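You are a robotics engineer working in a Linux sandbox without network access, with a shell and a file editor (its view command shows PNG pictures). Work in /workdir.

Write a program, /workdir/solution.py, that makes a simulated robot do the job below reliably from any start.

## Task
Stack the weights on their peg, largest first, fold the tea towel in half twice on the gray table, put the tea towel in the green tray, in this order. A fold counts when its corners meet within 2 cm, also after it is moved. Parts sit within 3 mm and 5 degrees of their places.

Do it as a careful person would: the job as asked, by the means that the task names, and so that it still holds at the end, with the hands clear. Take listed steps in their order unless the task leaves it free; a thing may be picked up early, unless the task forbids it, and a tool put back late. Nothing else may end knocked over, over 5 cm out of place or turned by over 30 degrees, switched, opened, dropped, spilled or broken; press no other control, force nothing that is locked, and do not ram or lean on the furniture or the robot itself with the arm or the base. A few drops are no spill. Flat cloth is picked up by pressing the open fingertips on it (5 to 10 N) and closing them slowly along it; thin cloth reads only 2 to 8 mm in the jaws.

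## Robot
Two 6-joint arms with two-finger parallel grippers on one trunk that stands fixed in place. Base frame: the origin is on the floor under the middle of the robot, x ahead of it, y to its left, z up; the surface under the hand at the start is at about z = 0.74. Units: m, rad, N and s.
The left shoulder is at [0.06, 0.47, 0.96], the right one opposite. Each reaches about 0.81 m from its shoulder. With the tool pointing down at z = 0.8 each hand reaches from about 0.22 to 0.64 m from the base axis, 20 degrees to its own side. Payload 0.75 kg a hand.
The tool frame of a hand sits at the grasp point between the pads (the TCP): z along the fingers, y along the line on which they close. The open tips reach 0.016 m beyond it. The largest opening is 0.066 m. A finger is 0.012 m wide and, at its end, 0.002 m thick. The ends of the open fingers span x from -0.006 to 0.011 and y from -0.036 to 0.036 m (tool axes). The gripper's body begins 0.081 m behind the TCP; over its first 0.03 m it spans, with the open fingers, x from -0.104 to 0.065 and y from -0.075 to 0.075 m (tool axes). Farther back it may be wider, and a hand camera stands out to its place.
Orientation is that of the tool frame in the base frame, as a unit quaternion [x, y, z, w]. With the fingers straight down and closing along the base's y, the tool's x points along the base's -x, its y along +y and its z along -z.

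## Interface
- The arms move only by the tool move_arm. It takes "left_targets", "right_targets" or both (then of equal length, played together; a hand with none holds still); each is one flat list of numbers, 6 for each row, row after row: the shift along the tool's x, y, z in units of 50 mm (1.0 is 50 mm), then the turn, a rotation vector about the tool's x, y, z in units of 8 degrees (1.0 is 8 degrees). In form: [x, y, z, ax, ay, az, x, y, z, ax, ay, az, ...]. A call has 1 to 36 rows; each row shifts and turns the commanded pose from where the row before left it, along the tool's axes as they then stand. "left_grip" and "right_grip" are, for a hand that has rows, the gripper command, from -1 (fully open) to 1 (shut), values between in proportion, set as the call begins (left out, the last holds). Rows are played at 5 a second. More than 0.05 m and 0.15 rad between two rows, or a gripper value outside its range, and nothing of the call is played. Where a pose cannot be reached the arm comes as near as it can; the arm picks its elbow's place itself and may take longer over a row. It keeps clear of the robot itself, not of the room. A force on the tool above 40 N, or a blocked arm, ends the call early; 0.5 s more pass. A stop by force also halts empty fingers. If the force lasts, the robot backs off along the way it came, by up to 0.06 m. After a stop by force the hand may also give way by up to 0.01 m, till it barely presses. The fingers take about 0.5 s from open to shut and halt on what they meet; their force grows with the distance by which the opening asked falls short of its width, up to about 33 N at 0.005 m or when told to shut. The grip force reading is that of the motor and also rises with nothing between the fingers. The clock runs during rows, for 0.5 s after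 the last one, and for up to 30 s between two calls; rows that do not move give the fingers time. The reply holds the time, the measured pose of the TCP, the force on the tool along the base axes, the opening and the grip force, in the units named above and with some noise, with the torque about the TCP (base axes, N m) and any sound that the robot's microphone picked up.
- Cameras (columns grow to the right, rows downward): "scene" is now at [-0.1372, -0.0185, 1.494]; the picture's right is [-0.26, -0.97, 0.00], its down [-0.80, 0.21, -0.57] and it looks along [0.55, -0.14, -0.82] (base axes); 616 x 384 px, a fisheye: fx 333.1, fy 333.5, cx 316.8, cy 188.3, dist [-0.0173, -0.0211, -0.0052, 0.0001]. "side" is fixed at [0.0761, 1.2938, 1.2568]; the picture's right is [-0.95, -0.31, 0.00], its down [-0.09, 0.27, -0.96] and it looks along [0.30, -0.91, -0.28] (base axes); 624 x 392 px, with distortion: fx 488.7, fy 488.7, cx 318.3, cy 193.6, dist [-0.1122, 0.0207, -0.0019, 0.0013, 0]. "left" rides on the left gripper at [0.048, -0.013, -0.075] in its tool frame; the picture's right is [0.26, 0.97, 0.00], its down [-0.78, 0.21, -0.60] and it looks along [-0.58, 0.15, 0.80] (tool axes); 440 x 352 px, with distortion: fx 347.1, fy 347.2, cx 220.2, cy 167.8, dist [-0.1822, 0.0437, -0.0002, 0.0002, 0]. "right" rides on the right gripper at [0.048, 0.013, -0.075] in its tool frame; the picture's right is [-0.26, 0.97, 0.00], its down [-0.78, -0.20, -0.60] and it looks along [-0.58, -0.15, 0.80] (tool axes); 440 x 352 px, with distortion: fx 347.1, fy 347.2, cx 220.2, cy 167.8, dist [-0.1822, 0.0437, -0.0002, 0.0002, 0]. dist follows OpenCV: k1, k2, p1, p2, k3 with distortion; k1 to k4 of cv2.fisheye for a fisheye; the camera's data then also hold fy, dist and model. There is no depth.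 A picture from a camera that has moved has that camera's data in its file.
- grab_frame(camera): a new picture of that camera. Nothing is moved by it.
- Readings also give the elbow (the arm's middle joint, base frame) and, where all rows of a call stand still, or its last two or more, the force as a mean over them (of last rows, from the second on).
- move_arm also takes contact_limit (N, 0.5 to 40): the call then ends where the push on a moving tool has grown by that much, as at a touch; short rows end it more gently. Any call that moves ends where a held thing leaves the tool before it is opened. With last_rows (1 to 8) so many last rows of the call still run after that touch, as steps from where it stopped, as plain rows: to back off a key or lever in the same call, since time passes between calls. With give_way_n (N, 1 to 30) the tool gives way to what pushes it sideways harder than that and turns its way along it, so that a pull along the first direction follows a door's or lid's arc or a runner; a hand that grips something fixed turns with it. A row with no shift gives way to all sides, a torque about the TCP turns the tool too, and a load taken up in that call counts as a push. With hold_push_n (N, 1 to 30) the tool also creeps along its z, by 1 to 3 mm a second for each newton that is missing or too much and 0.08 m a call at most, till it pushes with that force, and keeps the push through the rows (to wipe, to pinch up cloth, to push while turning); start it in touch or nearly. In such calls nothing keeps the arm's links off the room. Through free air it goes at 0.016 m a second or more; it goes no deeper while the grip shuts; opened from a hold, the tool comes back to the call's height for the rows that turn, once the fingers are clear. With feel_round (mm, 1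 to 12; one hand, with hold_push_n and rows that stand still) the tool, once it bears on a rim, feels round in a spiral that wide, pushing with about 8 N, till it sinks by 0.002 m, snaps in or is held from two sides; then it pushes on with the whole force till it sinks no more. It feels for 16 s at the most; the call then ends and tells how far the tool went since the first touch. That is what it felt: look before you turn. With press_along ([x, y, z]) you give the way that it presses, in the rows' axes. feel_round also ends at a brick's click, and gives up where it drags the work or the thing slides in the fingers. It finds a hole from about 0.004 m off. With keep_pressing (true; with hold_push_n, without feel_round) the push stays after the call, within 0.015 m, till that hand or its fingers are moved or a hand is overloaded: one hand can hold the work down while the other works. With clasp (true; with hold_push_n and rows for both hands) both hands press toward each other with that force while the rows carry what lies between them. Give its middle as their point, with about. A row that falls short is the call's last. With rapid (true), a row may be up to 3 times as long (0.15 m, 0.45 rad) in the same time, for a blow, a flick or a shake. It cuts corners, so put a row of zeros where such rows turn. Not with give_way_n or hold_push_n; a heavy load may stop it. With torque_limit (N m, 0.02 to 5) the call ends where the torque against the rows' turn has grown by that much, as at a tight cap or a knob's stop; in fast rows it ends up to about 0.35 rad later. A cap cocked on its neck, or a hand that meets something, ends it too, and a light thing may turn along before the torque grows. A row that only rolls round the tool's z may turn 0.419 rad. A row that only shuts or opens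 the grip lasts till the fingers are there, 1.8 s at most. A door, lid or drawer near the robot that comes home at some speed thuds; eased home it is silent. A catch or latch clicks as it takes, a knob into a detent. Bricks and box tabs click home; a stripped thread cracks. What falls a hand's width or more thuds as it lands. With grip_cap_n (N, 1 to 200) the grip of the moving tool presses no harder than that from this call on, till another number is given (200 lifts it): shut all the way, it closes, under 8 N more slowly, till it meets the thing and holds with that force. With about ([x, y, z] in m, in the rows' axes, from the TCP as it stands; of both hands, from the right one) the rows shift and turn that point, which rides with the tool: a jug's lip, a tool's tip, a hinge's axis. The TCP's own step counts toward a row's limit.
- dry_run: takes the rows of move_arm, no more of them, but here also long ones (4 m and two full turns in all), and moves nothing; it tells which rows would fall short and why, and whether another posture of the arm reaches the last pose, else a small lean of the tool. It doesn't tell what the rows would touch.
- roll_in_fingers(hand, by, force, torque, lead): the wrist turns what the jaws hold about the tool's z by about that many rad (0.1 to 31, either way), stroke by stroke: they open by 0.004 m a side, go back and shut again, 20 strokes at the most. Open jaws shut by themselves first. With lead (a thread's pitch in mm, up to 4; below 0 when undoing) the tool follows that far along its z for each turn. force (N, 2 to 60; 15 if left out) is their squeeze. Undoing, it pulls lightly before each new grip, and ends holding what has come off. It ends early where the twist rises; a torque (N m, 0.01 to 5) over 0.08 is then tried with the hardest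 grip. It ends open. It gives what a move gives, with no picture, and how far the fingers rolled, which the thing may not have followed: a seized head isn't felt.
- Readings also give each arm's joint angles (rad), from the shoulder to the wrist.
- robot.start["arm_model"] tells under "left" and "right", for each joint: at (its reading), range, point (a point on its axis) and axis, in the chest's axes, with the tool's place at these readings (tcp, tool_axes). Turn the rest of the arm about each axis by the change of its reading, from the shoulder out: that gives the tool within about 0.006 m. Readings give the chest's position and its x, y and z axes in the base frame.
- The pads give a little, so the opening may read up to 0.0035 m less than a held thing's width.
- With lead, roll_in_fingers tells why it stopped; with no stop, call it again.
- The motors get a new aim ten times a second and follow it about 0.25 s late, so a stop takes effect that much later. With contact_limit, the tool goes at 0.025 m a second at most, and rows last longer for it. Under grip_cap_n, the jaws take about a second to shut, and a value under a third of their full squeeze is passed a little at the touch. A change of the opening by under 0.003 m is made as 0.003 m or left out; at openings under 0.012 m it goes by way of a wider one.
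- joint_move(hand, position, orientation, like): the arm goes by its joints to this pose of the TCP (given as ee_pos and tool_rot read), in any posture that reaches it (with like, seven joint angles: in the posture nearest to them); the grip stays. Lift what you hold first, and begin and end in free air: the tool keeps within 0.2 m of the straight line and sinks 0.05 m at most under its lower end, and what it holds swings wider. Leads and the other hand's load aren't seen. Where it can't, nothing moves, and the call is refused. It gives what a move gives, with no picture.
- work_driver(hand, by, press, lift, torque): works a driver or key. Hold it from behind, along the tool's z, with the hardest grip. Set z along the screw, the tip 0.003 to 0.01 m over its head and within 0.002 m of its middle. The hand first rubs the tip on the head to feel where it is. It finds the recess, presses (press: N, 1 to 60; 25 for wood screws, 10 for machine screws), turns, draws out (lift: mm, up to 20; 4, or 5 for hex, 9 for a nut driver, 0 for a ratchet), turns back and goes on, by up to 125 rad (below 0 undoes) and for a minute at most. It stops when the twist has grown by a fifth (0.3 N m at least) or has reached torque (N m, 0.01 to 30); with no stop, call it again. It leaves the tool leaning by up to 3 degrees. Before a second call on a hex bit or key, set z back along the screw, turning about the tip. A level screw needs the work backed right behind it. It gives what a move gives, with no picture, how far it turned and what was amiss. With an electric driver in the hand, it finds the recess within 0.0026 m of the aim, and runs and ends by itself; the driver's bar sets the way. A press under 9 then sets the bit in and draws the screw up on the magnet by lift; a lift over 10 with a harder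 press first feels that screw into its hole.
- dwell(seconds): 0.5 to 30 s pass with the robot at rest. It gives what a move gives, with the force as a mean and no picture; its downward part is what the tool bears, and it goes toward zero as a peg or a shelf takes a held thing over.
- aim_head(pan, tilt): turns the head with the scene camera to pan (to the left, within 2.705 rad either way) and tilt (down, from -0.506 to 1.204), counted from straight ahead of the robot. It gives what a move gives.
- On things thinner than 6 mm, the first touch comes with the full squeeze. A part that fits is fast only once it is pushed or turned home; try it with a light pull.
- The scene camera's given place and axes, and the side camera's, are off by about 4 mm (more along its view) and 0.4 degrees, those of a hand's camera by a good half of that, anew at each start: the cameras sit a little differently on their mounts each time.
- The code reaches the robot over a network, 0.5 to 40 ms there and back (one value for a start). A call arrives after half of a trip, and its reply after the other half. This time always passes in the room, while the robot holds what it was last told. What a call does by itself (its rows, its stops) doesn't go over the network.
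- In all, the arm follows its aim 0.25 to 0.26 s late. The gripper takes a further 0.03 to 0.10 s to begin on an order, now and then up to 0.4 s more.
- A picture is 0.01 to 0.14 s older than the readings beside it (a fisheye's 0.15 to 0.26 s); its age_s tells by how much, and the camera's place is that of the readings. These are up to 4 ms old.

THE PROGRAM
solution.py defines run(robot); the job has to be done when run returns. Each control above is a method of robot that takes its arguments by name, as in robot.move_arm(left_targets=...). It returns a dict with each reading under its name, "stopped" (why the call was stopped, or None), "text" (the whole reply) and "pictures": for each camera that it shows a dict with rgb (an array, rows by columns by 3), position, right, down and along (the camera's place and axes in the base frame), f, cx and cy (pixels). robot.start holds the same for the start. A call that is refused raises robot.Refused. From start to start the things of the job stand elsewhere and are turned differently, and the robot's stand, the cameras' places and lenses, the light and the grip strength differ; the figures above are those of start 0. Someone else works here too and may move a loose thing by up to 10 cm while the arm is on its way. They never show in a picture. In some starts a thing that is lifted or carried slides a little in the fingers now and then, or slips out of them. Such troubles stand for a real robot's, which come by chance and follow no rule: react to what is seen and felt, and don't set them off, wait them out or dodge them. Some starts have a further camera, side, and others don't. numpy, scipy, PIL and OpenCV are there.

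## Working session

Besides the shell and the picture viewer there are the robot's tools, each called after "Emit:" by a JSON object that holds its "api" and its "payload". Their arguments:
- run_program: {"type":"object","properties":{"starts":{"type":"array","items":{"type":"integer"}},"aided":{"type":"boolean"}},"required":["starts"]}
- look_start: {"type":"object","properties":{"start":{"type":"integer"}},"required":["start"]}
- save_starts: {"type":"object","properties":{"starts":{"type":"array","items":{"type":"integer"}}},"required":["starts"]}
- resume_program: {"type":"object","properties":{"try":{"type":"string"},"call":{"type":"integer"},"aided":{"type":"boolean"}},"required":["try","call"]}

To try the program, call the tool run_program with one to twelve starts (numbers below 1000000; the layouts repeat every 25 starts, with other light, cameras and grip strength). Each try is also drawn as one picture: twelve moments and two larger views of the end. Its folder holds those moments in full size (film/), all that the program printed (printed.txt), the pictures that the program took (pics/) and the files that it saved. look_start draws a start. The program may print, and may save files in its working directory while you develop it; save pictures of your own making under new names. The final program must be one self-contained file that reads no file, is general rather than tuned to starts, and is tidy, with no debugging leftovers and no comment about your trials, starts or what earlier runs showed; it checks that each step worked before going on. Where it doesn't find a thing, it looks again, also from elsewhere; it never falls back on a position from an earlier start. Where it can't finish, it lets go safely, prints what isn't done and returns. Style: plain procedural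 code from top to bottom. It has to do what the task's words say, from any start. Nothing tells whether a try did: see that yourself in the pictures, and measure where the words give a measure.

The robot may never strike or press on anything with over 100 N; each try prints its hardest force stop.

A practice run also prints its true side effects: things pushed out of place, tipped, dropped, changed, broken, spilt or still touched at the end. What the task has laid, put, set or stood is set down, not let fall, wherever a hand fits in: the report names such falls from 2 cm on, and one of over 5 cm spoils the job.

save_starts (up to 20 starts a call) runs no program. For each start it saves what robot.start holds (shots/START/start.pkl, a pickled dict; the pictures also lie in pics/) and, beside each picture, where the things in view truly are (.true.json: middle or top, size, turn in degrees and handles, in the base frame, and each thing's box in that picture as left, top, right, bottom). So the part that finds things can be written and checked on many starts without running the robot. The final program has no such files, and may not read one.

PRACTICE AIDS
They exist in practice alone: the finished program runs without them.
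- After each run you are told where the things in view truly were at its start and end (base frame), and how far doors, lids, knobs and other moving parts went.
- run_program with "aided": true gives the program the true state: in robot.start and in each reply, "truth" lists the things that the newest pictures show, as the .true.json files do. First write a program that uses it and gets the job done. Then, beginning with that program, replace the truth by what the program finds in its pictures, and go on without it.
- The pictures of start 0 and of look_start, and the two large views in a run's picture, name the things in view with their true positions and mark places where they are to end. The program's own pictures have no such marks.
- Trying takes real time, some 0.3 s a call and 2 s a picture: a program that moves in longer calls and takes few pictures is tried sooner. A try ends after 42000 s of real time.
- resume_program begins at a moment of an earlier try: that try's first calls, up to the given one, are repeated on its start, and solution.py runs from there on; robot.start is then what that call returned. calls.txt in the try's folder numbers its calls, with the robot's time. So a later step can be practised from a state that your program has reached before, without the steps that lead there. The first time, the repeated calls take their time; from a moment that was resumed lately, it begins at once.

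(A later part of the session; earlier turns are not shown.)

```bash
cd /workdir; cut -c1-260 runs/030_start49/out.txt | head -50; ls runs/030_start49; ls runs/030_start49/pics | tail -30
```

```text
[0 0s] VAR 4
[3 5s] crossing 0.38 [357.9  67.8 742. ] [-5.   2.1  0. ]
[3 5s] crossing 0.31 [593.8  59.2 742. ] [ 1. -4.  0.]
[3 5s] crossing 0.37 [ 357.  -288.2  742. ] [-2.  3.  0.]
[3 5s] crossing 0.26 [ 592.9 -297.8  742. ] [ 4. -4.  0.]
[38 44s] crossing 0.38 [358.   67.8 742. ] [-4.  2.  0.]
[38 44s] crossing 0.31 [593.9  59.2 742. ] [ 2. -4.  0.]
[38 44s] crossing 0.37 [ 357.  -288.2  742. ] [-1.  3.  0.]
[38 44s] crossing 0.28 [ 593.  -296.8  742. ] [ 5.  -3.1  0. ]
[38 44s] misfit [0.62 0.08 0.06 0.11 0.11 0.14 0.09 0.07 0.08 0.09 0.09 0.09 0.11 0.08 0.1  0.09 0.1  0.11 0.13 0.11 0.12 0.06 0.06]
[38 44s] head 4 [[2,1,0],[2,1,0],[2,-1,0],[4,-2,0]]
[40 52s] box 0.91 (array([0.8158, 0.5579, 0.7445]), np.float64(26.0))
[44 59s] fit [0.97 0.96 0.99] [ 2.5 -0.6  0.9] [0.5 0.1]
[44 59s] ## seen stand w65.9 F [-3,0,1] err [-0.1,0.5,0.9] tilt 1/0
[48 65s] fit [0.94] [0.4 0.2 0.3] [ 0.2 -0.1]
[48 65s] ## peg stand w65.9 F [1,0,1] err [0.1,0.6,1.2] tilt 0/0
[48 65s] place [ 0.038  0.014 -0.001] [ 0.038  0.014 -0.047]
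[52 71s] ## grip stand w9.0 F [3,-1,11] err [1.1,1.6,1.2] tilt 0/0
[55 75s] ## set stand w9.1 F [2,-1,6] err [1.1,1.6,0.7] tilt 1/0
[61 82s] fit [0.95 0.92 0.95] [ 2.5  0.1 -3.2] [ 7.8 -0. ]
[61 82s] ## seen stand w65.9 F [-8,1,0] err [-0.3,-0.3,0.4] tilt 8/7
[65 88s] fit [0.91] [-0.1  0.2  0.4] [8. 0.]
[65 88s] ## peg stand w65.9 F [-6,2,0] err [-0.1,-0.0,0.7] tilt 8/7
[65 88s] place [0.002 0.004 0.003] [ 0.038  0.014 -0.047]
[70 95s] fit [0.88 0.98 1.  ] [-2.5 -0.3  2.6] [-0.9  1.4]
[70 95s] ## seen blue w65.9 F [-3,2,0] err [0.5,-0.3,0.6] tilt 2/0
[70 95s] grasp blue 8 0.24 0.39
[72 100s] fit [0.99 0.99 1.  ] [0.3 0.2 0.7] [-0.1  0.8]
[72 100s] ## ready blue w65.9 F [0,1,2] err [0.7,-0.1,1.3] tilt 1/0
[75 105s] ## at blue w65.9 F [-2,0,2] inhand [3.0,0.0,11.3] [-22.    0.9] err [0.1,-0.5,1.9] tilt 1/0
[78 108s] fit [0.95 0.93 1.  ] [ 0.3  0.  -0.8] [-0.2  1.4]
[78 108s] ## held blue w57.4 F [2,-2,-6] inhand [4.0,0.2,12.2] [-21.4   1. ] err [0.7,-0.4,0.5] tilt 1/0
[81 114s] fit [0.73 0.97 1.  ] [ 0.5 -0.  -0.6] [ 8. -0.]
[87 120s] ## over blue w57.4 F [2,0,-4] inhand [3.7,0.3,12.9] [-21.1   1. ] est [-0.4,-0.3,103.1] err [0.5,0.7,-1.7] tilt 8/9 true [7,-1,105] 7
[89 122s] ## in blue w57.4 F [2,0,-1] est [0.3,-1.2,83.4] err [0.5,0.8,-1.4] tilt 8/9 true [5,-2,85] 7
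[91 126s] ## seat blue w57.4 F [1,0,-1] est [-0.5,-1.5,19.7] err [0.7,0.4,-1.3] tilt 8/10 true [-3,-1,22] 8
[92 126s] fit [0.91] [ 0.1 -0.9 -0.8] [ 8. -0.]
[99 135s] fit [0.7  0.94 0.63] [-2.   2.  -0.2] [7.2 0.1]
[99 135s] ## seen blue w65.9 F [-7,2,-1] err [-1.0,0.0,0.8] tilt 7/8
[103 141s] fit [0.99] [1.2 0.5 0.4] [7.8 0.2]
[103 141s] ## peg stand w65.9 F [-2,0,0] err [0.8,-0.3,0.9] tilt 8/8
[108 147s] fit [0.94 0.96 1.  ] [-4.3 -1.5  2.7] [-1.6  1.5]
[108 147s] ## seen orange w65.9 F [-4,3,0] err [0.7,-0.5,0.7] tilt 2/0
[108 147s] grasp orange 15 0.05 0.37
[110 151s] fit [0.99 0.98 1.  ] [0.5 0.3 0.7] [-0.6  0.5]
[110 151s] ## ready orange w65.9 F [1,0,1] err [1.2,-0.2,1.4] tilt 1/0
[113 155s] ## at orange w65.9 F [0,0,4] inhand [3.0,0.0,11.3] [-22.1   0.3] err [0.4,-0.9,1.6] tilt 1/0
[116 158s] fit [0.82 0.7  1.  ] [ 1.2 -0.8 -1.6] [-0.6  1.2]
[116 158s] ## held orange w49.3 F [4,-2,-4] inhand [2.9,0.5,13.3] [-20.7  -0.1] err [1.6,-0.8,0.1] tilt 1/1
[119 163s] fit [0.77 0.74 1.  ] [ 0.6 -0.3 -0.7] [ 7.2 -0.1]
calls.txt
film
film.png
log.pkl
out.txt
pics
printed.txt
solution.py
316_left.json
316_left.png
318_left.json
318_left.png
320_left.json
320_left.png
322_left.json
322_left.png
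324_left.json
324_left.png
326_left.json
326_left.png
328_left.json
328_left.png
331_left.json
331_left.png
333_left.json
333_left.png
335_left.json
335_left.png
337_left.json
337_left.png
339_left.json
339_left.png
341_left.json
341_left.png
343_left.json
343_left.png
345_left.json
345_left.png
```

```bash
cd /workdir; cat src/10_head.py src/50_weights.py
```

```text
"""Stack the ring weights on their peg, fold the tea towel twice and lay it in the green tray."""
import cv2
import numpy as np
from scipy.linalg import block_diag
from scipy.optimize import least_squares
from scipy.spatial.transform import Rotation

AHEAD, LEFT, UP = np.eye(3)
TABLE_Z = 0.74

JOINTS = [0, 1, 3, 4, 5, 6]
REACH = 0.585
OPENING = 0.066
FINGERTIPS = np.array([0.003, 0.0, 0.016])
FINGER_CORNER = np.array([0.009, 0.033, 0.016])

WEIGHTS = ["blue", "orange", "purple", "yellow", "red"]
RADIUS = dict(blue=0.029, orange=0.0255, purple=0.022, yellow=0.0185, red=0.015, stand=0.04)
HUE = dict(blue=(222, 15), orange=(24, 8), purple=(264, 17), yellow=(52, 9), red=(2, 12), stand=(26, 8), board=(34, 14))
THICKNESS, BORE = 0.014, 0.006
BASE_HEIGHT, PEG_TOP, PEG_RADIUS = 0.012, 0.092, 0.005
WEIGHT_HOLD = np.array([0.003, 0.0, 0.0113])
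SAFE_HEIGHT = 0.14
BOARD_HALF = np.array([0.15, 0.095])
BOARD_HEIGHT = 0.009

TOWEL_LENGTH, TOWEL_WIDTH = 0.443, 0.316
STRIPE = 0.0067
STRIPE_INSET, CROSSING_SPAN = 0.043, 0.2365
END_HOLD, END_DEPTH, END_LEAN = 0.07, 0.023, -0.2
TRAY_HALF = np.array([0.135, 0.115])
TRAY_HEIGHT = 0.03


class Trouble(Exception):
    """A step of the job could not be done."""
# ---------------------------------------------------------------- stacking the weights

def close_picture(robot, arm):
    return add_colours(hand_picture(robot, arm), arm["white"])


def rise(robot, arm):
    lack = TABLE_Z + SAFE_HEIGHT - arm["pose"][2, 3]
    if lack > 0.008:
        go(robot, arm, drawn_in(arm, shifted(arm["pose"], lack * UP), 0.0))


def survey(robot, arm, head):
    """A picture from the head with the arm out of its way."""
    park(robot, [arm])
    picture = scene_picture(robot, head)
    return add_colours(picture, white_of(picture["rgb"]))


def look_at(robot, arm, kind, place):
    """Pose of a weight or of the bare stand near a place, from two views of the hand camera; or None."""
    for _ in range(3):
        rise(robot, arm)
        facing, pictures = bearing(place - arm["shoulder"]), []
        for back, yaw in ((0.09, facing + 0.45), (0.05, facing - 0.35)):
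            view = frame(on_table(place - back * heading(yaw), SAFE_HEIGHT + 0.005), attitude(yaw))
            go(robot, arm, drawn_in(arm, view), width=OPENING, rest=2)
            pictures.append(close_picture(robot, arm))
        found = spot(pictures[-1], kind, place[2], place - 0.13, place + 0.13)
        if not found:
            break
        pose, moved = fit_disc(pictures, kind, found[0]), np.linalg.norm(found[0] - place) > 0.04
        if pose is not None and not moved:
            wreport(robot, arm, 'seen', kind, pose)  #D
            return pose
        place = found[0]
    return None


def search(robot, arm, head, kind, place):
    """Look for a thing where it is thought to be, then where the head sees its like, then all over the board."""
    pose = look_at(robot, arm, kind, place)
    if pose is not None:
        return pose
    around = [np.array([x, y, place[2]]) for x in (0.34, 0.47, 0.6) for y in (0.42, 0.24)]
    for place in spot(survey(robot, arm, head), kind, place[2]) + around:
        pose = look_at(robot, arm, kind, place)
        if pose is not None:
            return pose
    return None


def seat(count):
    """Height over the stand's foot of the middle of the weight that lies on this many others."""
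    return BASE_HEIGHT + (count + 0.5) * THICKNESS


def stack_points(stand, count):
    """Points that bound the stand with this many weights on it."""
    weights = [(RADIUS[kind], seat(k) + THICKNESS / 2) for k, kind in enumerate(WEIGHTS[:count])]
    return carry(stand, circles((RADIUS["stand"], BASE_HEIGHT), *weights, *[(0.012, z) for z in (0.04, 0.06, 0.08, PEG_TOP)]))


def strain(arm, pose):
    """How awkward a pose is: too far out, leaning too much, or with the wrist nearly straight."""
    tangent = np.cross(UP, pose[:3, 3] - arm["shoulder"])
    q = inverse(arm, frame(pose[:3, 3], pointing(pose[:3, 2], tangent)), arm["at"])
    return (200 * max(0.0, overreach(arm, pose) + 0.006) + 4 * max(0.0, np.arccos(-pose[2, 2]) - 0.6)
            + 8 * max(0.0, 0.35 - np.sin(q[4]) * np.cos(q[3])))


def lean_for(arm, stand):
    """How far the fingers have to lean from the peg for the hand to reach over it."""
    tip = carry(stand, (PEG_TOP + 0.02) * UP)
    for lean in np.arange(0.15, 0.8, 0.02):
        pose = tips_at(tip, swing(UP, stand[:3, 2]) @ attitude(bearing(tip - arm["shoulder"]), lean))
        if overreach(arm, pose) < -0.02:
            break
    return lean, pose


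def measure_peg(robot, arm, stand, count):
    """The stand's pose from two close views of the free end of its peg, or None."""
    over, pictures = lean_for(arm, stand)[1], []
    for roll in (0.6, -0.6):
        go(robot, arm, over @ frame(np.zeros(3), turn(roll * UP)), speed=0.15, rest=2)
        pictures.append(close_picture(robot, arm))
    guesses = [shifted(stand, by) for by in np.vstack([np.zeros(3), circles((0.004, 0.0), count=4)])]
    return best_fit(pictures, [peg_above(seat(count) - 0.005)], guesses, [0.004, 0.004, 0.003, 0.04, 0.04], (16, 10, 6, 4, 3, 3))


def inspect_stack(robot, arm, head, stand, count):
    """The pose of the stand and the number of weights that sit on it, given what they are thought to be."""
    for count in [count, *range(count, -1, -1)]:
        kind, height = (WEIGHTS[count - 1], seat(count - 1)) if count else ("stand", 0.0)
        top = search(robot, arm, head, kind, carry(stand, max(height, BASE_HEIGHT / 2) * UP))
        if top is None:
            continue
        if count and np.linalg.norm(top[:3, 3] - carry(stand, height * UP)) < 0.006:
            top[:3, :3] = stand[:3, :3]
        found = measure_peg(robot, arm, top @ frame(-height * UP), count)
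        if found is not None and np.linalg.norm(top[:3, 3] - carry(found, height * UP)) < 0.006:
            wreport(robot, arm, 'peg', 'stand', found)  #D
            return found, count
    raise Trouble("the peg stand is not to be found")


def good_place(stand, home, board, towel, weights):
    """A place near the stand's home where it stands firmly on the board, clear of the towel and of the loose weights."""
    places = table_grid(home - 0.04, home + 0.041, 0.002, TABLE_Z + BOARD_HEIGHT).reshape(-1, 3)
    places = places[np.linalg.norm((places - home)[:, :2], axis=1) < 0.041]
    inside = (BOARD_HALF - np.abs((places - board["middle"]) @ np.c_[board["axis"], np.cross(UP, board["axis"])])).min(1)
    cost = 0.2 * np.linalg.norm((places - stand[:3, 3])[:, :2], axis=1)
    cost += 5 * np.maximum(0, 0.014 - inside) + np.maximum(0, 0.024 - inside)
    if towel is not None:
        aside = (np.abs((places - towel["middle"]) @ towel["axes"].T) - towel["half"]).max(1)
        cost += 0.7 * np.maximum(0, 0.075 - aside)
    for kind, place in weights.items():
        free = np.linalg.norm((places - place)[:, :2], axis=1) - RADIUS[kind] - RADIUS["stand"]
        cost += 10 * np.maximum(0, 0.014 - free)
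    return places[cost.argmin()]


def move_stand(robot, arm, stand, place):
    """Take the stand by its peg and set it down upright at a place."""
    over, axis = lean_for(arm, stand)[1], stand[:3, 2]
    go(robot, arm, over, width=0.04)
    go(robot, arm, shifted(over, -0.052 * axis), speed=0.08)
    close_slowly(robot, [arm], [0.02, 0.0])
    if arm["width"] > 0.005:
        held = np.linalg.inv(stand) @ arm["pose"]
        goal = frame(place, swing(axis, UP) @ stand[:3, :3]) @ held
        lifted = shifted(goal, on_table(stand[:3, 3], BOARD_HEIGHT + 0.009) - place)
        wreport(robot, arm, 'grip', 'stand', stand)  #D
        if not try_go(robot, arm, lifted, shifted(goal, 0.009 * UP), speed=0.04, free=False):
            settle(robot, [(arm, shifted(goal, 0.007 * UP))], within=0.002)
            try_go(robot, arm, shifted(goal, -0.002 * UP), speed=0.025, free=False)
        wreport(robot, arm, 'set', 'stand', arm['pose'] @ np.linalg.inv(held))  #D
    set_jaws(robot, [arm], 0.045, rows=1)
    rise(robot, arm)


def hand_gap(pose, width, points):
    """The least distance of these points from the fingers and the body of the hand."""
    x, y, z = carry(np.linalg.inv(pose), points).T
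    back, out = FINGERTIPS[2] - z, np.abs(y) - width / 2
    fingers = np.max([np.abs(x - FINGERTIPS[0]) - 0.008 - 0.3 * back, out - 0.003 - 0.4 * back, -out, -back], axis=0)
    body = np.max([x - 0.07, -0.104 - x, np.abs(y) - 0.075, z + 0.072], axis=0)
    return np.minimum(fingers, body).min()


def grasp_for(arm, kind, weight, lean, opening, obstacles):
    """The axes of the grasp across a weight that is easiest on the arm and keeps the hand clear of everything else."""
    middle, tilt = weight[:3, 3], swing(UP, weight[:3, 2])
    facing, lowest, choices = bearing(middle - arm["shoulder"]), carry(weight, parts_of(kind)[0])[:, 2].min(), []
    for more in (0.0, 0.15, 0.3):
        for yaw in np.arange(-2.55, 2.6, 0.15):
            axes = tilt @ attitude(facing + yaw, lean + more)
            pose = frame(middle - axes @ WEIGHT_HOLD, axes)
            tips = carry(pose, FINGERTIPS)[2] - abs(axes[2, 1]) * opening / 2
            cost = (0.1 * abs(yaw) + more + strain(arm, pose) + 200 * max(0.0, 0.012 - hand_gap(pose, opening, obstacles))
                    + 150 * max(0.0, lowest + 0.003 - tips))
            choices.append((cost, axes))
    print('grasp', kind, np.argmin([c for c, _ in choices]), round(min(c for c, _ in choices), 2), round(lean, 2))  #D
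    return min(choices, key=lambda choice: choice[0])[1]


def holds_weight(arm, kind):
    return abs(arm["width"] - 1.95 * RADIUS[kind] + 0.001) < 0.005


def held_pose(robot, arm, kind, held):
    """The pose in the hand of a weight that was last held like this, or None if it is no longer there."""
    if not holds_weight(arm, kind):
        return None
    picture = close_picture(robot, arm)
    slides = [frame(held[:3, 3] + [x, 0, z], turn(pitch * LEFT) @ held[:3, :3])
              for x, z in ((0, 0), (0.004, 0), (-0.004, 0), (0, 0.004)) for pitch in (0, -0.25, 0.25)]
    pose = best_fit([picture], parts_of(kind), [picture["tool"] @ slide for slide in slides],
                    [0.005, 0.002, 0.003, 0.2, 0.03], (20, 14, 9, 6, 4, 4))
    return None if pose is None else np.linalg.inv(picture["tool"]) @ pose


def pick_weight(robot, arm, kind, weight, lean, obstacles):
    """Grasp a weight and lift it a little. Returns its pose in the hand, or None."""
    opening = min(OPENING, 2 * RADIUS[kind] + 0.016)
    axes, axis = grasp_for(arm, kind, weight, lean, opening, obstacles), weight[:3, 2]
    ready = frame(weight[:3, 3] - axes @ WEIGHT_HOLD + 0.03 * axis, axes)
    go(robot, arm, frame(on_table(ready[:3, 3], SAFE_HEIGHT), axes), ready, rest=2)
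    weight = best_fit([close_picture(robot, arm)], parts_of(kind), [weight], [0.003, 0.003, 0.002, 0.06, 0.06], (14, 10, 7, 5, 3, 3))
    if weight is None:
        return None
    wreport(robot, arm, 'ready', kind, weight)  #D
    grasp = frame(weight[:3, 3] - axes @ WEIGHT_HOLD, axes)
    go(robot, arm, shifted(grasp, 0.018 * axis), speed=0.06, width=opening)
    settle(robot, [(arm, shifted(grasp, 0.018 * axis))])
    if ease_down(robot, arm, grasp) > 0.005:
        return None
    if arm["way"].any():
        settle(robot, [(arm, grasp)], within=0.0015, tries=2)
    wreport(robot, arm, 'at', kind, arm['pose'] @ np.linalg.inv(grasp) @ weight)  #D
    set_jaws(robot, [arm], 0.0, rows=1, grip_cap_n=30)
    held = np.linalg.inv(arm["pose"]) @ weight
    held = frame(held[:3, 3] * [1, 0, 1], pointing(held[:3, 2] * [1, 0, 1], LEFT))
    if holds_weight(arm, kind) and not try_go(robot, arm, shifted(grasp, 0.015 * UP), speed=0.06, rest=2):
        grasped, held = held, held_pose(robot, arm, kind, held)
        held is None or wreport(robot, arm, 'held', kind, arm['pose'] @ held)  #D
        if held is not None and np.linalg.norm(held[:3, 3] - grasped[:3, 3]) < 0.0045:
            return held
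        ease_down(robot, arm, grasp if held is None else frame(weight[:3, 3] - axes @ held[:3, 3], axes))
    set_jaws(robot, [arm], opening, rows=1)
    return None


def thread_weight(robot, arm, kind, held, stand, count):
    """Carry the held weight over the peg and down it to its seat. Returns whether it got there."""
    axis, facing = stand[:3, 2], bearing(stand[:3, 3] - arm["shoulder"])
    touch = PEG_TOP + THICKNESS / 2

    def square(axes):
        return swing(axes @ held[:3, 2], axis) @ axes

    def at(height, axes):
        return frame(carry(stand, height * UP) - axes @ held[:3, 3], axes)

    axes = min((square(attitude(facing + yaw)) for yaw in np.arange(-1.5, 1.6, 0.25)), key=lambda axes:
               0.3 * axes[:, 0] @ heading(facing) + strain(arm, at(touch, axes)) + strain(arm, at(seat(count), axes)))
    lifted = frame(on_table(arm["pose"][:3, 3], SAFE_HEIGHT), arm["pose"][:3, :3])
    if try_go(robot, arm, lifted, at(touch + 0.025, axes), speed=0.15):
        return False
    for _ in range(5):
        if try_go(robot, arm, at(touch + 0.008, square(axes)), speed=0.05, rest=2):
            return False
        before, held = held, held_pose(robot, arm, kind, held)
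        if held is None:
            return False
        if np.linalg.norm(gap(held, before) * [1, 1, 1, 0.03, 0.03, 0.03]) < 0.003:
            settle(robot, [(arm, at(touch + 0.004, square(axes)))], within=0.0006, tries=5)
            wreport(robot, arm, 'over', kind, arm['pose'] @ held, stand)  #D
            if ease_down(robot, arm, at(touch - 0.016, arm["pose"][:3, :3])) < 0.008:
                break
    else:
        return False
    wreport(robot, arm, 'in', kind, arm['pose'] @ held, stand)  #D
    lack = ease_down(robot, arm, at(seat(count), square(axes)))
    wreport(robot, arm, 'seat', kind, arm['pose'] @ held, stand)  #D
    tip = peg_above(min(seat(count + 1) + lack, PEG_TOP - 0.008))
    if best_fit([close_picture(robot, arm)], [tip], [stand], [0.003, 0.003, 0.003, 0.04, 0.04], (16, 10, 6, 4, 4)) is not None:
        return True
    print('PEG NOT SEEN')  #D
    return ease_down(robot, arm, at(seat(count) - 0.02, square(axes))) > 0.008 or not holds_weight(arm, kind)


def put_back(robot, arm, grasp):
    """Set a weight down again where it was taken from."""
    rise(robot, arm)
    if arm["width"] > 0.01:
        try_go(robot, arm, frame(on_table(grasp[:3, 3], SAFE_HEIGHT), grasp[:3, :3]), shifted(grasp, 0.02 * UP), speed=0.12)
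        ease_down(robot, arm, grasp)


def stack_weights(robot, arm, head):
    """Stack all the weights. Returns the pose of their stand."""
    picture = survey(robot, arm, head)
    board, towel, level = find_board(picture), find_flat_towel(picture), TABLE_Z + BOARD_HEIGHT + 0.005
    anywhere = np.array([0.45, 0.35, level])
    places = {kind: (spot(picture, kind, level) + [anywhere])[0] for kind in RADIUS}
    stand, count = inspect_stack(robot, arm, head, frame(on_table(places.pop("stand"), BOARD_HEIGHT)), 0)
    home = carry(stand, PEG_TOP / 2 * UP)
    for _ in range(3 if board else 0):
        place = good_place(stand, home, board, towel, places)
        print('place', (place - stand[:3, 3]).round(3), (place - home).round(3))  #D
        if not 0.01 < np.linalg.norm((place - stand[:3, 3])[:2]) < 0.055:
            break
        move_stand(robot, arm, stand, place)
        stand, count = inspect_stack(robot, arm, head, frame(place), 0)
    for _ in range(25):
        kind = WEIGHTS[count]
        weight = search(robot, arm, head, kind, places[kind])
        if weight is None:
            raise Trouble(f"the {kind} weight is not to be found")
        places[kind] = weight[:3, 3]
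        obstacles = [stack_points(stand, count)] + [places[other] + parts_of(other)[0] for other in WEIGHTS[count + 1:]]
        if board and weight[2, 3] < TABLE_Z + 0.011:
            obstacles.append(box_points(board, BOARD_HALF, BOARD_HEIGHT + 0.01))
        held = pick_weight(robot, arm, kind, weight, lean_for(arm, stand)[0], np.vstack(obstacles))
        if held is not None:
            grasp = frame(weight[:3, 3] - arm["pose"][:3, :3] @ held[:3, 3], arm["pose"][:3, :3])
            if thread_weight(robot, arm, kind, held, stand, count):
                count += 1
            else:
                put_back(robot, arm, grasp)
            set_jaws(robot, [arm], min(OPENING, 2 * RADIUS[kind] + 0.016), rows=1)
            go(robot, arm, shifted(arm["pose"], 0.025 * stand[:3, 2]), speed=0.05)
        stand, count = inspect_stack(robot, arm, head, stand, count)
        if count == len(WEIGHTS):
            return stand
    raise Trouble("the weights would not go on their peg")
```

```bash
cd /workdir/dev; python3 pv.py 030_start49:40,61,236,240 2; ls ../runs/030_start49/pics | head -70 | tr '\n' ' '; cat pv.py
```

```text
000_left.json 000_left.png 000_right.json 000_right.png 000_scene.json 000_scene.png 000_side.json 000_side.png 004_scene.json 004_scene.png 006_left.json 006_left.png 007_right.json 007_right.png 010_left.json 010_left.png 011_right.json 011_right.png 013_left.json 013_left.png 014_right.json 014_right.png 017_left.json 017_left.png 018_right.json 018_right.png 020_left.json 020_left.png 021_right.json 021_right.png 024_left.json 024_left.png 025_right.json 025_right.png 027_left.json 027_left.png 028_right.json 028_right.png 031_left.json 031_left.png 032_right.json 032_right.png 034_left.json 034_left.png 035_right.json 035_right.png 038_left.json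 038_left.png 039_right.json 039_right.png 041_left.json 041_left.png 042_right.json 042_right.png 045_scene.json 045_scene.png 048_scene.json 048_scene.png 050_left.json 050_left.png 053_left.json 053_left.png 055_left.json 055_left.png 058_left.json 058_left.png 066_left.json 066_left.png 071_left.json 071_left.png # pv.py run:call,call run:call ... [cols] -> view/a.png
from rep import *
ims=[];cols=4
for a in sys.argv[1:]:
    if ':' not in a: cols=int(a); continue
    r,cs=a.split(':'); arms,P=pics(load(r))
    for c in cs.split(','):
        p=min(P,key=lambda p:abs(p['call']-int(c))); im=bgr(p); im=np.clip(im*(190/np.percentile(im,92)),0,255).astype(np.uint8)
        im=cv2.resize(im,(440,int(im.shape[0]*440/im.shape[1]))); im=cv2.copyMakeBorder(im,0,352-im.shape[0],0,0,0)
        cv2.putText(im,f'{r} {p["call"]}',(3,345),0,.5,(0,255,255)); ims.append(im)
ims+=[ims[0]*0]*(-len(ims)%cols)
cv2.imwrite('../view/a.png',np.vstack([np.hstack(ims[i:i+cols]) for i in range(0,len(ims),cols)]))
```

```bash
cd /workdir; cat src/35_scene.py src/36_stripes.py src/45_solids.py
```

```text
# ---------------------------------------------------------------- the table as the head camera sees it

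def greenness(rgb):
    return (rgb[..., 1] - np.maximum(rgb[..., 0], 0.5 * (rgb[..., 0] + rgb[..., 2]))) / (rgb[..., 1] + 0.1)


def table_grid(low, high, cell, z=TABLE_Z + 0.002):
    x, y = np.meshgrid(np.arange(low[0], high[0], cell), np.arange(low[1], high[1], cell), indexing="ij")
    return np.stack([x, y, np.full_like(x, z)], -1)


def disc(size):
    return cv2.getStructuringElement(cv2.MORPH_ELLIPSE, (size, size))


def opened(mask, size):
    return cv2.morphologyEx(mask.astype(np.uint8), cv2.MORPH_OPEN, disc(size)) > 0


def closed(mask, size):
    return cv2.morphologyEx(mask.astype(np.uint8), cv2.MORPH_CLOSE, disc(size)) > 0


def grown(mask, size):
    return cv2.dilate(mask.astype(np.uint8), disc(size)) > 0


def largest(mask):
    count, labels, stats, _ = cv2.connectedComponentsWithStats(mask.astype(np.uint8))
    return labels == (1 + np.argmax(stats[1:, 4]) if count > 1 else -1)


def rectangle(points):
    """Middle, unit axes and half lengths of the tightest rectangle; the long side comes first."""
    corners = cv2.boxPoints(cv2.minAreaRect((points[:, :2] * 1000).astype(np.float32))) / 1000
    corners = np.c_[corners, np.full(4, points[0, 2])]
    sides = sorted([corners[1] - corners[0], corners[2] - corners[1]], key=np.linalg.norm, reverse=True)
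    return dict(middle=corners.mean(0), axes=unit(sides), half=np.linalg.norm(sides, axis=1) / 2)


def white_of(rgb):
    """The colour that the table and the towel have in a picture."""
    flat = cv2.blur(rgb.astype(np.float32), (5, 5))[::4, ::4].reshape(-1, 3)
    tint = np.ptp(flat, axis=1) / (flat.max(1) + 1)
    pale = flat[tint <= max(0.22, np.percentile(tint, 5))]
    return np.maximum(np.median(pale[pale.min(1) >= 0.75 * np.percentile(pale.min(1), 97)], axis=0), 1)


def balanced(rgb):
    return rgb.astype(np.float32) / white_of(rgb)


def overview(picture, z=TABLE_Z + 0.002):
    grid = table_grid((0.12, -0.85), (1.0, 0.7), 0.002, z)
    return grid, sample(balanced(picture["rgb"]), project(picture, grid))


def best_box(grid, evidence, half, angles, border=0.0):
    """Middle and long axis of the rectangle that covers most of the evidence, and has least of it along its border; or None."""
    offsets = table_grid((-0.19, -0.19), (0.191, 0.191), 0.002, 0.0)
    best, found = 0.1, None
    for angle in np.radians(angles):
        axis = heading(angle)
        outside = np.maximum(np.abs(offsets @ axis) - half[0], np.abs(offsets @ np.cross(UP, axis)) - half[1])
        box = 2.0 * (outside < 0) - (outside < border)
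        score = cv2.filter2D(evidence, -1, box / (outside < 0).sum(), borderType=cv2.BORDER_CONSTANT)
        if score.max() > best:
            best, found = score.max(), dict(middle=grid[score > score.max() - 0.003].mean(0), axis=axis)
    print('box', round(best, 2), found and (found['middle'].round(4), np.degrees(bearing(found['axis'])).round()))  #D
    return found


def find_tray(picture):
    """The tray's footprint is green at the heights of both its foot and its rim."""
    grid, foot = overview(picture, TABLE_Z)
    rim = overview(picture, TABLE_Z + TRAY_HEIGHT)[1]
    green = opened(closed(greenness(foot) > 0.15, 3) & closed(greenness(rim) > 0.15, 3), 7)
    pale = [(view.min(2) > 0.35) & (greenness(view) < 0.15) for view in (foot, rim)]
    return best_box(grid, green.astype(np.float32) - (pale[0] | pale[1]), TRAY_HALF, np.arange(-180, 0, 3))


def find_board(picture):
    grid, view = overview(picture, TABLE_Z + BOARD_HEIGHT / 2)
    warmth = (view[..., 0] - view[..., 2]) / (view[..., 0] + 0.1)
    wood = (warmth > 0.15) & (view[..., 1] > 0.72 * view[..., 0]) & (view[..., 0] > 0.5)
    pale = (np.abs(warmth) < 0.15) & (view.min(2) > 0.4)
    return best_box(grid, wood.astype(np.float32) - pale, BOARD_HALF, np.arange(-30, 31, 2), 0.01)


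def box_points(box, half, height):
    """Points all over the top of the tray or the board."""
    steps = table_grid(-half, half + 0.001, 0.005).reshape(-1, 3)
    return on_table(box["middle"], height) + steps[:, :2] @ [box["axis"], np.cross(UP, box["axis"])]


def find_table_edge(picture):
    """How far ahead the pale table top begins, straight in front of the robot."""
    grid, view = overview(picture, TABLE_Z)
    row = np.median(view[:, np.abs(grid[0, :, 1]) < 0.12], axis=1)
    pale = (row.min(1) > 0.4) & (np.ptp(row, axis=1) < 0.25 * row.max(1))
    return grid[np.argmax(np.convolve(pale, np.ones(12), "valid") == 12), 0, 0]


def find_stripes(picture):
    """Points on the towel's green stripes."""
    grid, view = overview(picture)
    green = greenness(view)
    solid = grown(opened(closed(green > 0.15, 3), 17), 13)
    pale = cv2.blur((view.min(2) > 0.6).astype(np.float32), (21, 21)) > 0.35
    stripes = (cv2.GaussianBlur(green, (0, 0), 1.5) > 0.07) & pale & ~solid
    return grid[stripes & largest(grown(stripes, 21))]


def find_flat_towel(picture):
    stripes = find_stripes(picture)
    towel = rectangle(stripes) if len(stripes) > 500 else None
    return towel if towel and towel["half"][1] > 0.1 else None
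def find_crossing(picture, near, along, across, radius=0.045):
    """The middle of the crossing of the double stripes that lies near a point, in the plane of two directions; or None."""
    steps = np.arange(-radius - 0.022, radius + 0.022, 0.001)
    grid = near + steps[:, None, None] * along + steps[None, :, None] * across
    green = np.clip((greenness(balanced(picture["rgb"])) - 0.04) / 0.27, 0, 1) * ~finger_mask(picture)
    green = sample(green.astype(np.float32), project(picture, grid))
    u, v = np.mgrid[-22:23, -22:23]
    score = np.linalg.norm(grid - near, axis=2) < radius
    for middle in (0, np.pi / 2):
        best = 0
        for angle in middle + np.linspace(-0.5, 0.5, 11):
            band = np.abs(u * np.cos(angle) + v * np.sin(angle)) * 0.001 / STRIPE
            stripes, window = np.exp(-2 * (band - 1) ** 2) + np.exp(-2 * (band + 1) ** 2), np.hypot(u, v) < 22.5
            kernel = window * (stripes - stripes[window].mean())
            best = np.maximum(best, cv2.filter2D(green, -1, kernel / kernel[kernel > 0].sum()))
        score = score * np.sqrt(best)
    peak = np.unravel_index(score.argmax(), score.shape)
    print('crossing', score[peak].round(2), (grid[peak] * 1000).round(1), ((grid[peak] - near) * 1000).round(1))  #D
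    return grid[peak] if score[peak] > 0.17 else None


def stripe_way(picture, crossing, way):
    """The level direction, near a given one, in which a double stripe runs from a crossing."""
    ways = np.array([turn(angle * UP) @ way for angle in np.arange(-0.4, 0.4, 0.005)])
    lines, aside = crossing + ways[:, None] * np.arange(0.03, 0.12, 0.002)[:, None], STRIPE * np.cross(UP, way)
    green = greenness(balanced(picture["rgb"]))
    return ways[sum(sample(green, project(picture, lines + side * aside)) for side in (1, -1)).sum(1).argmax()]
# ---------------------------------------------------------------- seeing the weights and their stand

def circles(*profile, count=48):
    """Points on circles round the z axis, given as (radius, height)."""
    ways = np.array([heading(angle) for angle in np.linspace(0, 2 * np.pi, count, endpoint=False)])
    return np.vstack([radius * ways + height * UP for radius, height in profile])


def parts_of(kind):
    """The convex parts whose outlines show: of a weight about its middle, of the stand about its foot."""
    rim, top = RADIUS[kind] - 0.0004, THICKNESS / 2 - 0.0004
    if kind == "stand":
        top = BASE_HEIGHT - 0.0004
        return [circles((rim, 0.0004), (rim, top)), circles((rim, top)), peg_above(top)]
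    return [circles((rim, -top), (rim, top)), circles((rim, top)), circles((BORE, top))]


def peg_above(height):
    return circles((PEG_RADIUS, height), (PEG_RADIUS, PEG_TOP - 0.005), (0.0025, PEG_TOP))


def add_colours(picture, white):
    rgb = cv2.GaussianBlur(picture["rgb"].astype(np.float32) / np.float32(white), (0, 0), 0.7)
    picture["lab"] = cv2.cvtColor(np.clip(0.7 * rgb, 0, 1), cv2.COLOR_RGB2Lab) * np.float32([0.7, 1, 1])
    picture["hue"] = cv2.cvtColor(rgb, cv2.COLOR_RGB2HSV)[..., 0]
    picture["free"] = (~finger_mask(picture)).astype(np.float32)
    picture["vivid"] = np.clip(np.ptp(rgb, axis=2) / (rgb.max(2) + 0.2) / 0.08 - 1, 0, 1) * picture["free"]
    return picture


def likeness(picture, kind):
    hue, spread = HUE[kind]
    return np.exp(-(((picture["hue"] - hue + 180) % 360 - 180) / spread) ** 2) * picture["vivid"]


def spot(picture, kind, level, low=(0.15, -0.3), high=(0.85, 0.65)):
    """Likely places, the best first, of a disc of this kind's colour and size with its middle at about this level."""
    like, radius = likeness(picture, kind), RADIUS[kind]
    grid = table_grid(low, high, 0.002, level)
    share = cv2.blur(sample(like, project(picture, grid)), (int(radius / 0.0013),) * 2)
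    places = grid[share > max(0.25, np.percentile(share, 80))][:, None]
    if not len(places):
        return []
    ways = circles((1.0, 0.0), count=20)
    rim = places + 0.005 * np.sign(((places - picture["pose"][:3, 3]) * ways).sum(2))[..., None] * UP
    inner, outer = (project(picture, rim + (radius + step) * ways) for step in (-0.004, 0.005))
    contrast = np.linalg.norm(sample(picture["lab"], inner) - sample(picture["lab"], outer), axis=2)
    scores = (sample(like, inner) * np.tanh(contrast / 16) * sample(picture["free"], outer)).mean(1)
    found = []
    while scores.max() > 0.2 and len(found) < 2:
        found.append(places[scores.argmax(), 0])
        picture.setdefault('scores', []).append(round(float(scores.max()), 2))  #D
        scores[np.linalg.norm(places[:, 0] - found[-1], axis=1) < 1.5 * radius] = 0
    return found


def outline(picture, part, pose):
    """Evenly spaced points of a convex part that lie on its outline in the picture, and the outline's normals."""
    pixels = project(picture, carry(pose, part)).astype(np.float32)
    hull = cv2.convexHull(pixels, returnPoints=False).ravel()
    hull = np.r_[hull, hull[0]]
    run = np.r_[0, np.cumsum(np.linalg.norm(np.diff(pixels[hull], axis=0), axis=1))]
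    marks = np.linspace(0, run[-1], int(np.clip(run[-1] / 3, 12, 150)), endpoint=False)
    points = np.stack([np.interp(marks, run, column) for column in part[hull].T], 1)
    along = unit(np.gradient(project(picture, carry(pose, points)), axis=0))
    return points, along[:, ::-1] * [1, -1]


def edges_near(picture, pixels, normals, window):
    """How far along each normal the nearest clear edge lies, and whether there is one."""
    steps = np.arange(-window - 1, window + 1.1, 0.5)
    lines, aside = pixels[:, None] + steps[:, None] * normals[:, None], (normals[:, ::-1] * [1, -1])[:, None]
    shades = sum(sample(picture["lab"], lines + k * aside) for k in (-1, 0, 1)) / 3
    slope = np.linalg.norm(shades[:, 2:] - shades[:, :-2], axis=2)
    before, here, after, steps = slope[:, :-2], slope[:, 1:-1], slope[:, 2:], steps[2:-2]
    free = sample(picture["free"], lines) > 0.99
    peaks = (here > before) & (here >= after) & free[:, :-4] & free[:, 4:]
    merit = peaks * np.sqrt(here) * np.exp(-0.5 * (steps / window) ** 2)
    best = np.arange(len(pixels)), merit.argmax(1)
    bend = np.minimum(before[best] - 2 * here[best] + after[best], -1e-6)
    return steps[best[1]] + 0.25 * (before[best] - after[best]) / bend, peaks[best] & (here[best] > 1.0)


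def fit_solid(pictures, parts, pose, slack, windows):
    """Fit a round thing's outlines to the pictures' edges. `slack` is the doubt in its place and in its tilt about two axes.

    All pictures but the last may be off by a pixel or so. Returns the pose and, for each part, the share of its
    visible outline that lies on an edge."""
    slack = np.r_[slack, np.ones(2 * len(pictures) - 2), 0.01, 0.01]
    start, change = pose, np.zeros(len(slack))

    def posed(change):
        return start @ frame(change[:3], turn([*change[3:5], 0.0]))

    for window in windows:
        rows, offsets, shares = [], [], np.zeros((len(parts), 2))
        for picture, own in zip(pictures, np.eye(len(slack))[5:].reshape(len(pictures), 2, -1)):
            for part, share in zip(parts, shares):
                points, normals = outline(picture, part, pose)
                pixels = project(picture, carry(pose, points))
                offset, found = edges_near(picture, pixels + own @ change, normals, window)
                moved = [project(picture, carry(posed(change[:5] + step), points)) for step in 1e-5 * np.eye(5)]
                rows.append(np.c_[((moved - pixels) * normals).sum(2).T / 1e-5, normals @ own[:, 5:]][found])
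                offsets.append(offset[found])
                visible = sample(picture["free"], pixels[None]).sum()
                share += (np.abs(offset[found]) < 0.6 * window).sum(), max(visible, 0.4 * len(pixels))
        rows, offsets, step = np.vstack(rows), np.concatenate(offsets), 0 * change
        for scale in (window, window / 2, window / 3, window / 4):
            weighted = rows.T * 0.1 / (scale ** 2 + (offsets - rows @ step) ** 2)
            step = np.linalg.solve(weighted @ rows + np.diag(1 / slack ** 2), weighted @ offsets - change / slack ** 2)
        change = change + step
        pose = posed(change)
    return pose, shares[:, 0] / shares[:, 1]


def best_fit(pictures, parts, guesses, slack, windows=(10, 7, 5, 3, 2, 2)):
    """The best of the fits that begin at these poses, or None if even that misses much of the outlines."""
    pose, shares = max((fit_solid(pictures, parts, guess, slack, windows) for guess in guesses), key=lambda fit: fit[1].sum())
    print('fit', shares.round(2), (gap(pose, guesses[0])[:3] * 1000).round(1), np.degrees(pose[:2, 2]).round(1))  #D
    pictures[-1]['shares'] = shares  #D
    return pose if min(shares[0], shares.mean()) > 0.55 else None


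def tilted(pose, most):
    """The pose, and copies of it tilted to all sides."""
    tilts = np.vstack([np.zeros(3), circles((most / 2, 0.0), count=5), circles((most, 0.0), count=9)])
    return [pose @ frame(np.zeros(3), turn(tilt)) for tilt in tilts]


def fit_disc(pictures, kind, place):
    """Pose of a weight or of the bare stand that was spotted at a place in the last picture, or None."""
    parts = parts_of(kind)
    return best_fit(pictures, parts, tilted(frame(place - parts[0].mean(0)), 0.007 / RADIUS[kind]), [0.01, 0.01, 0.005, 0.3, 0.3])
```

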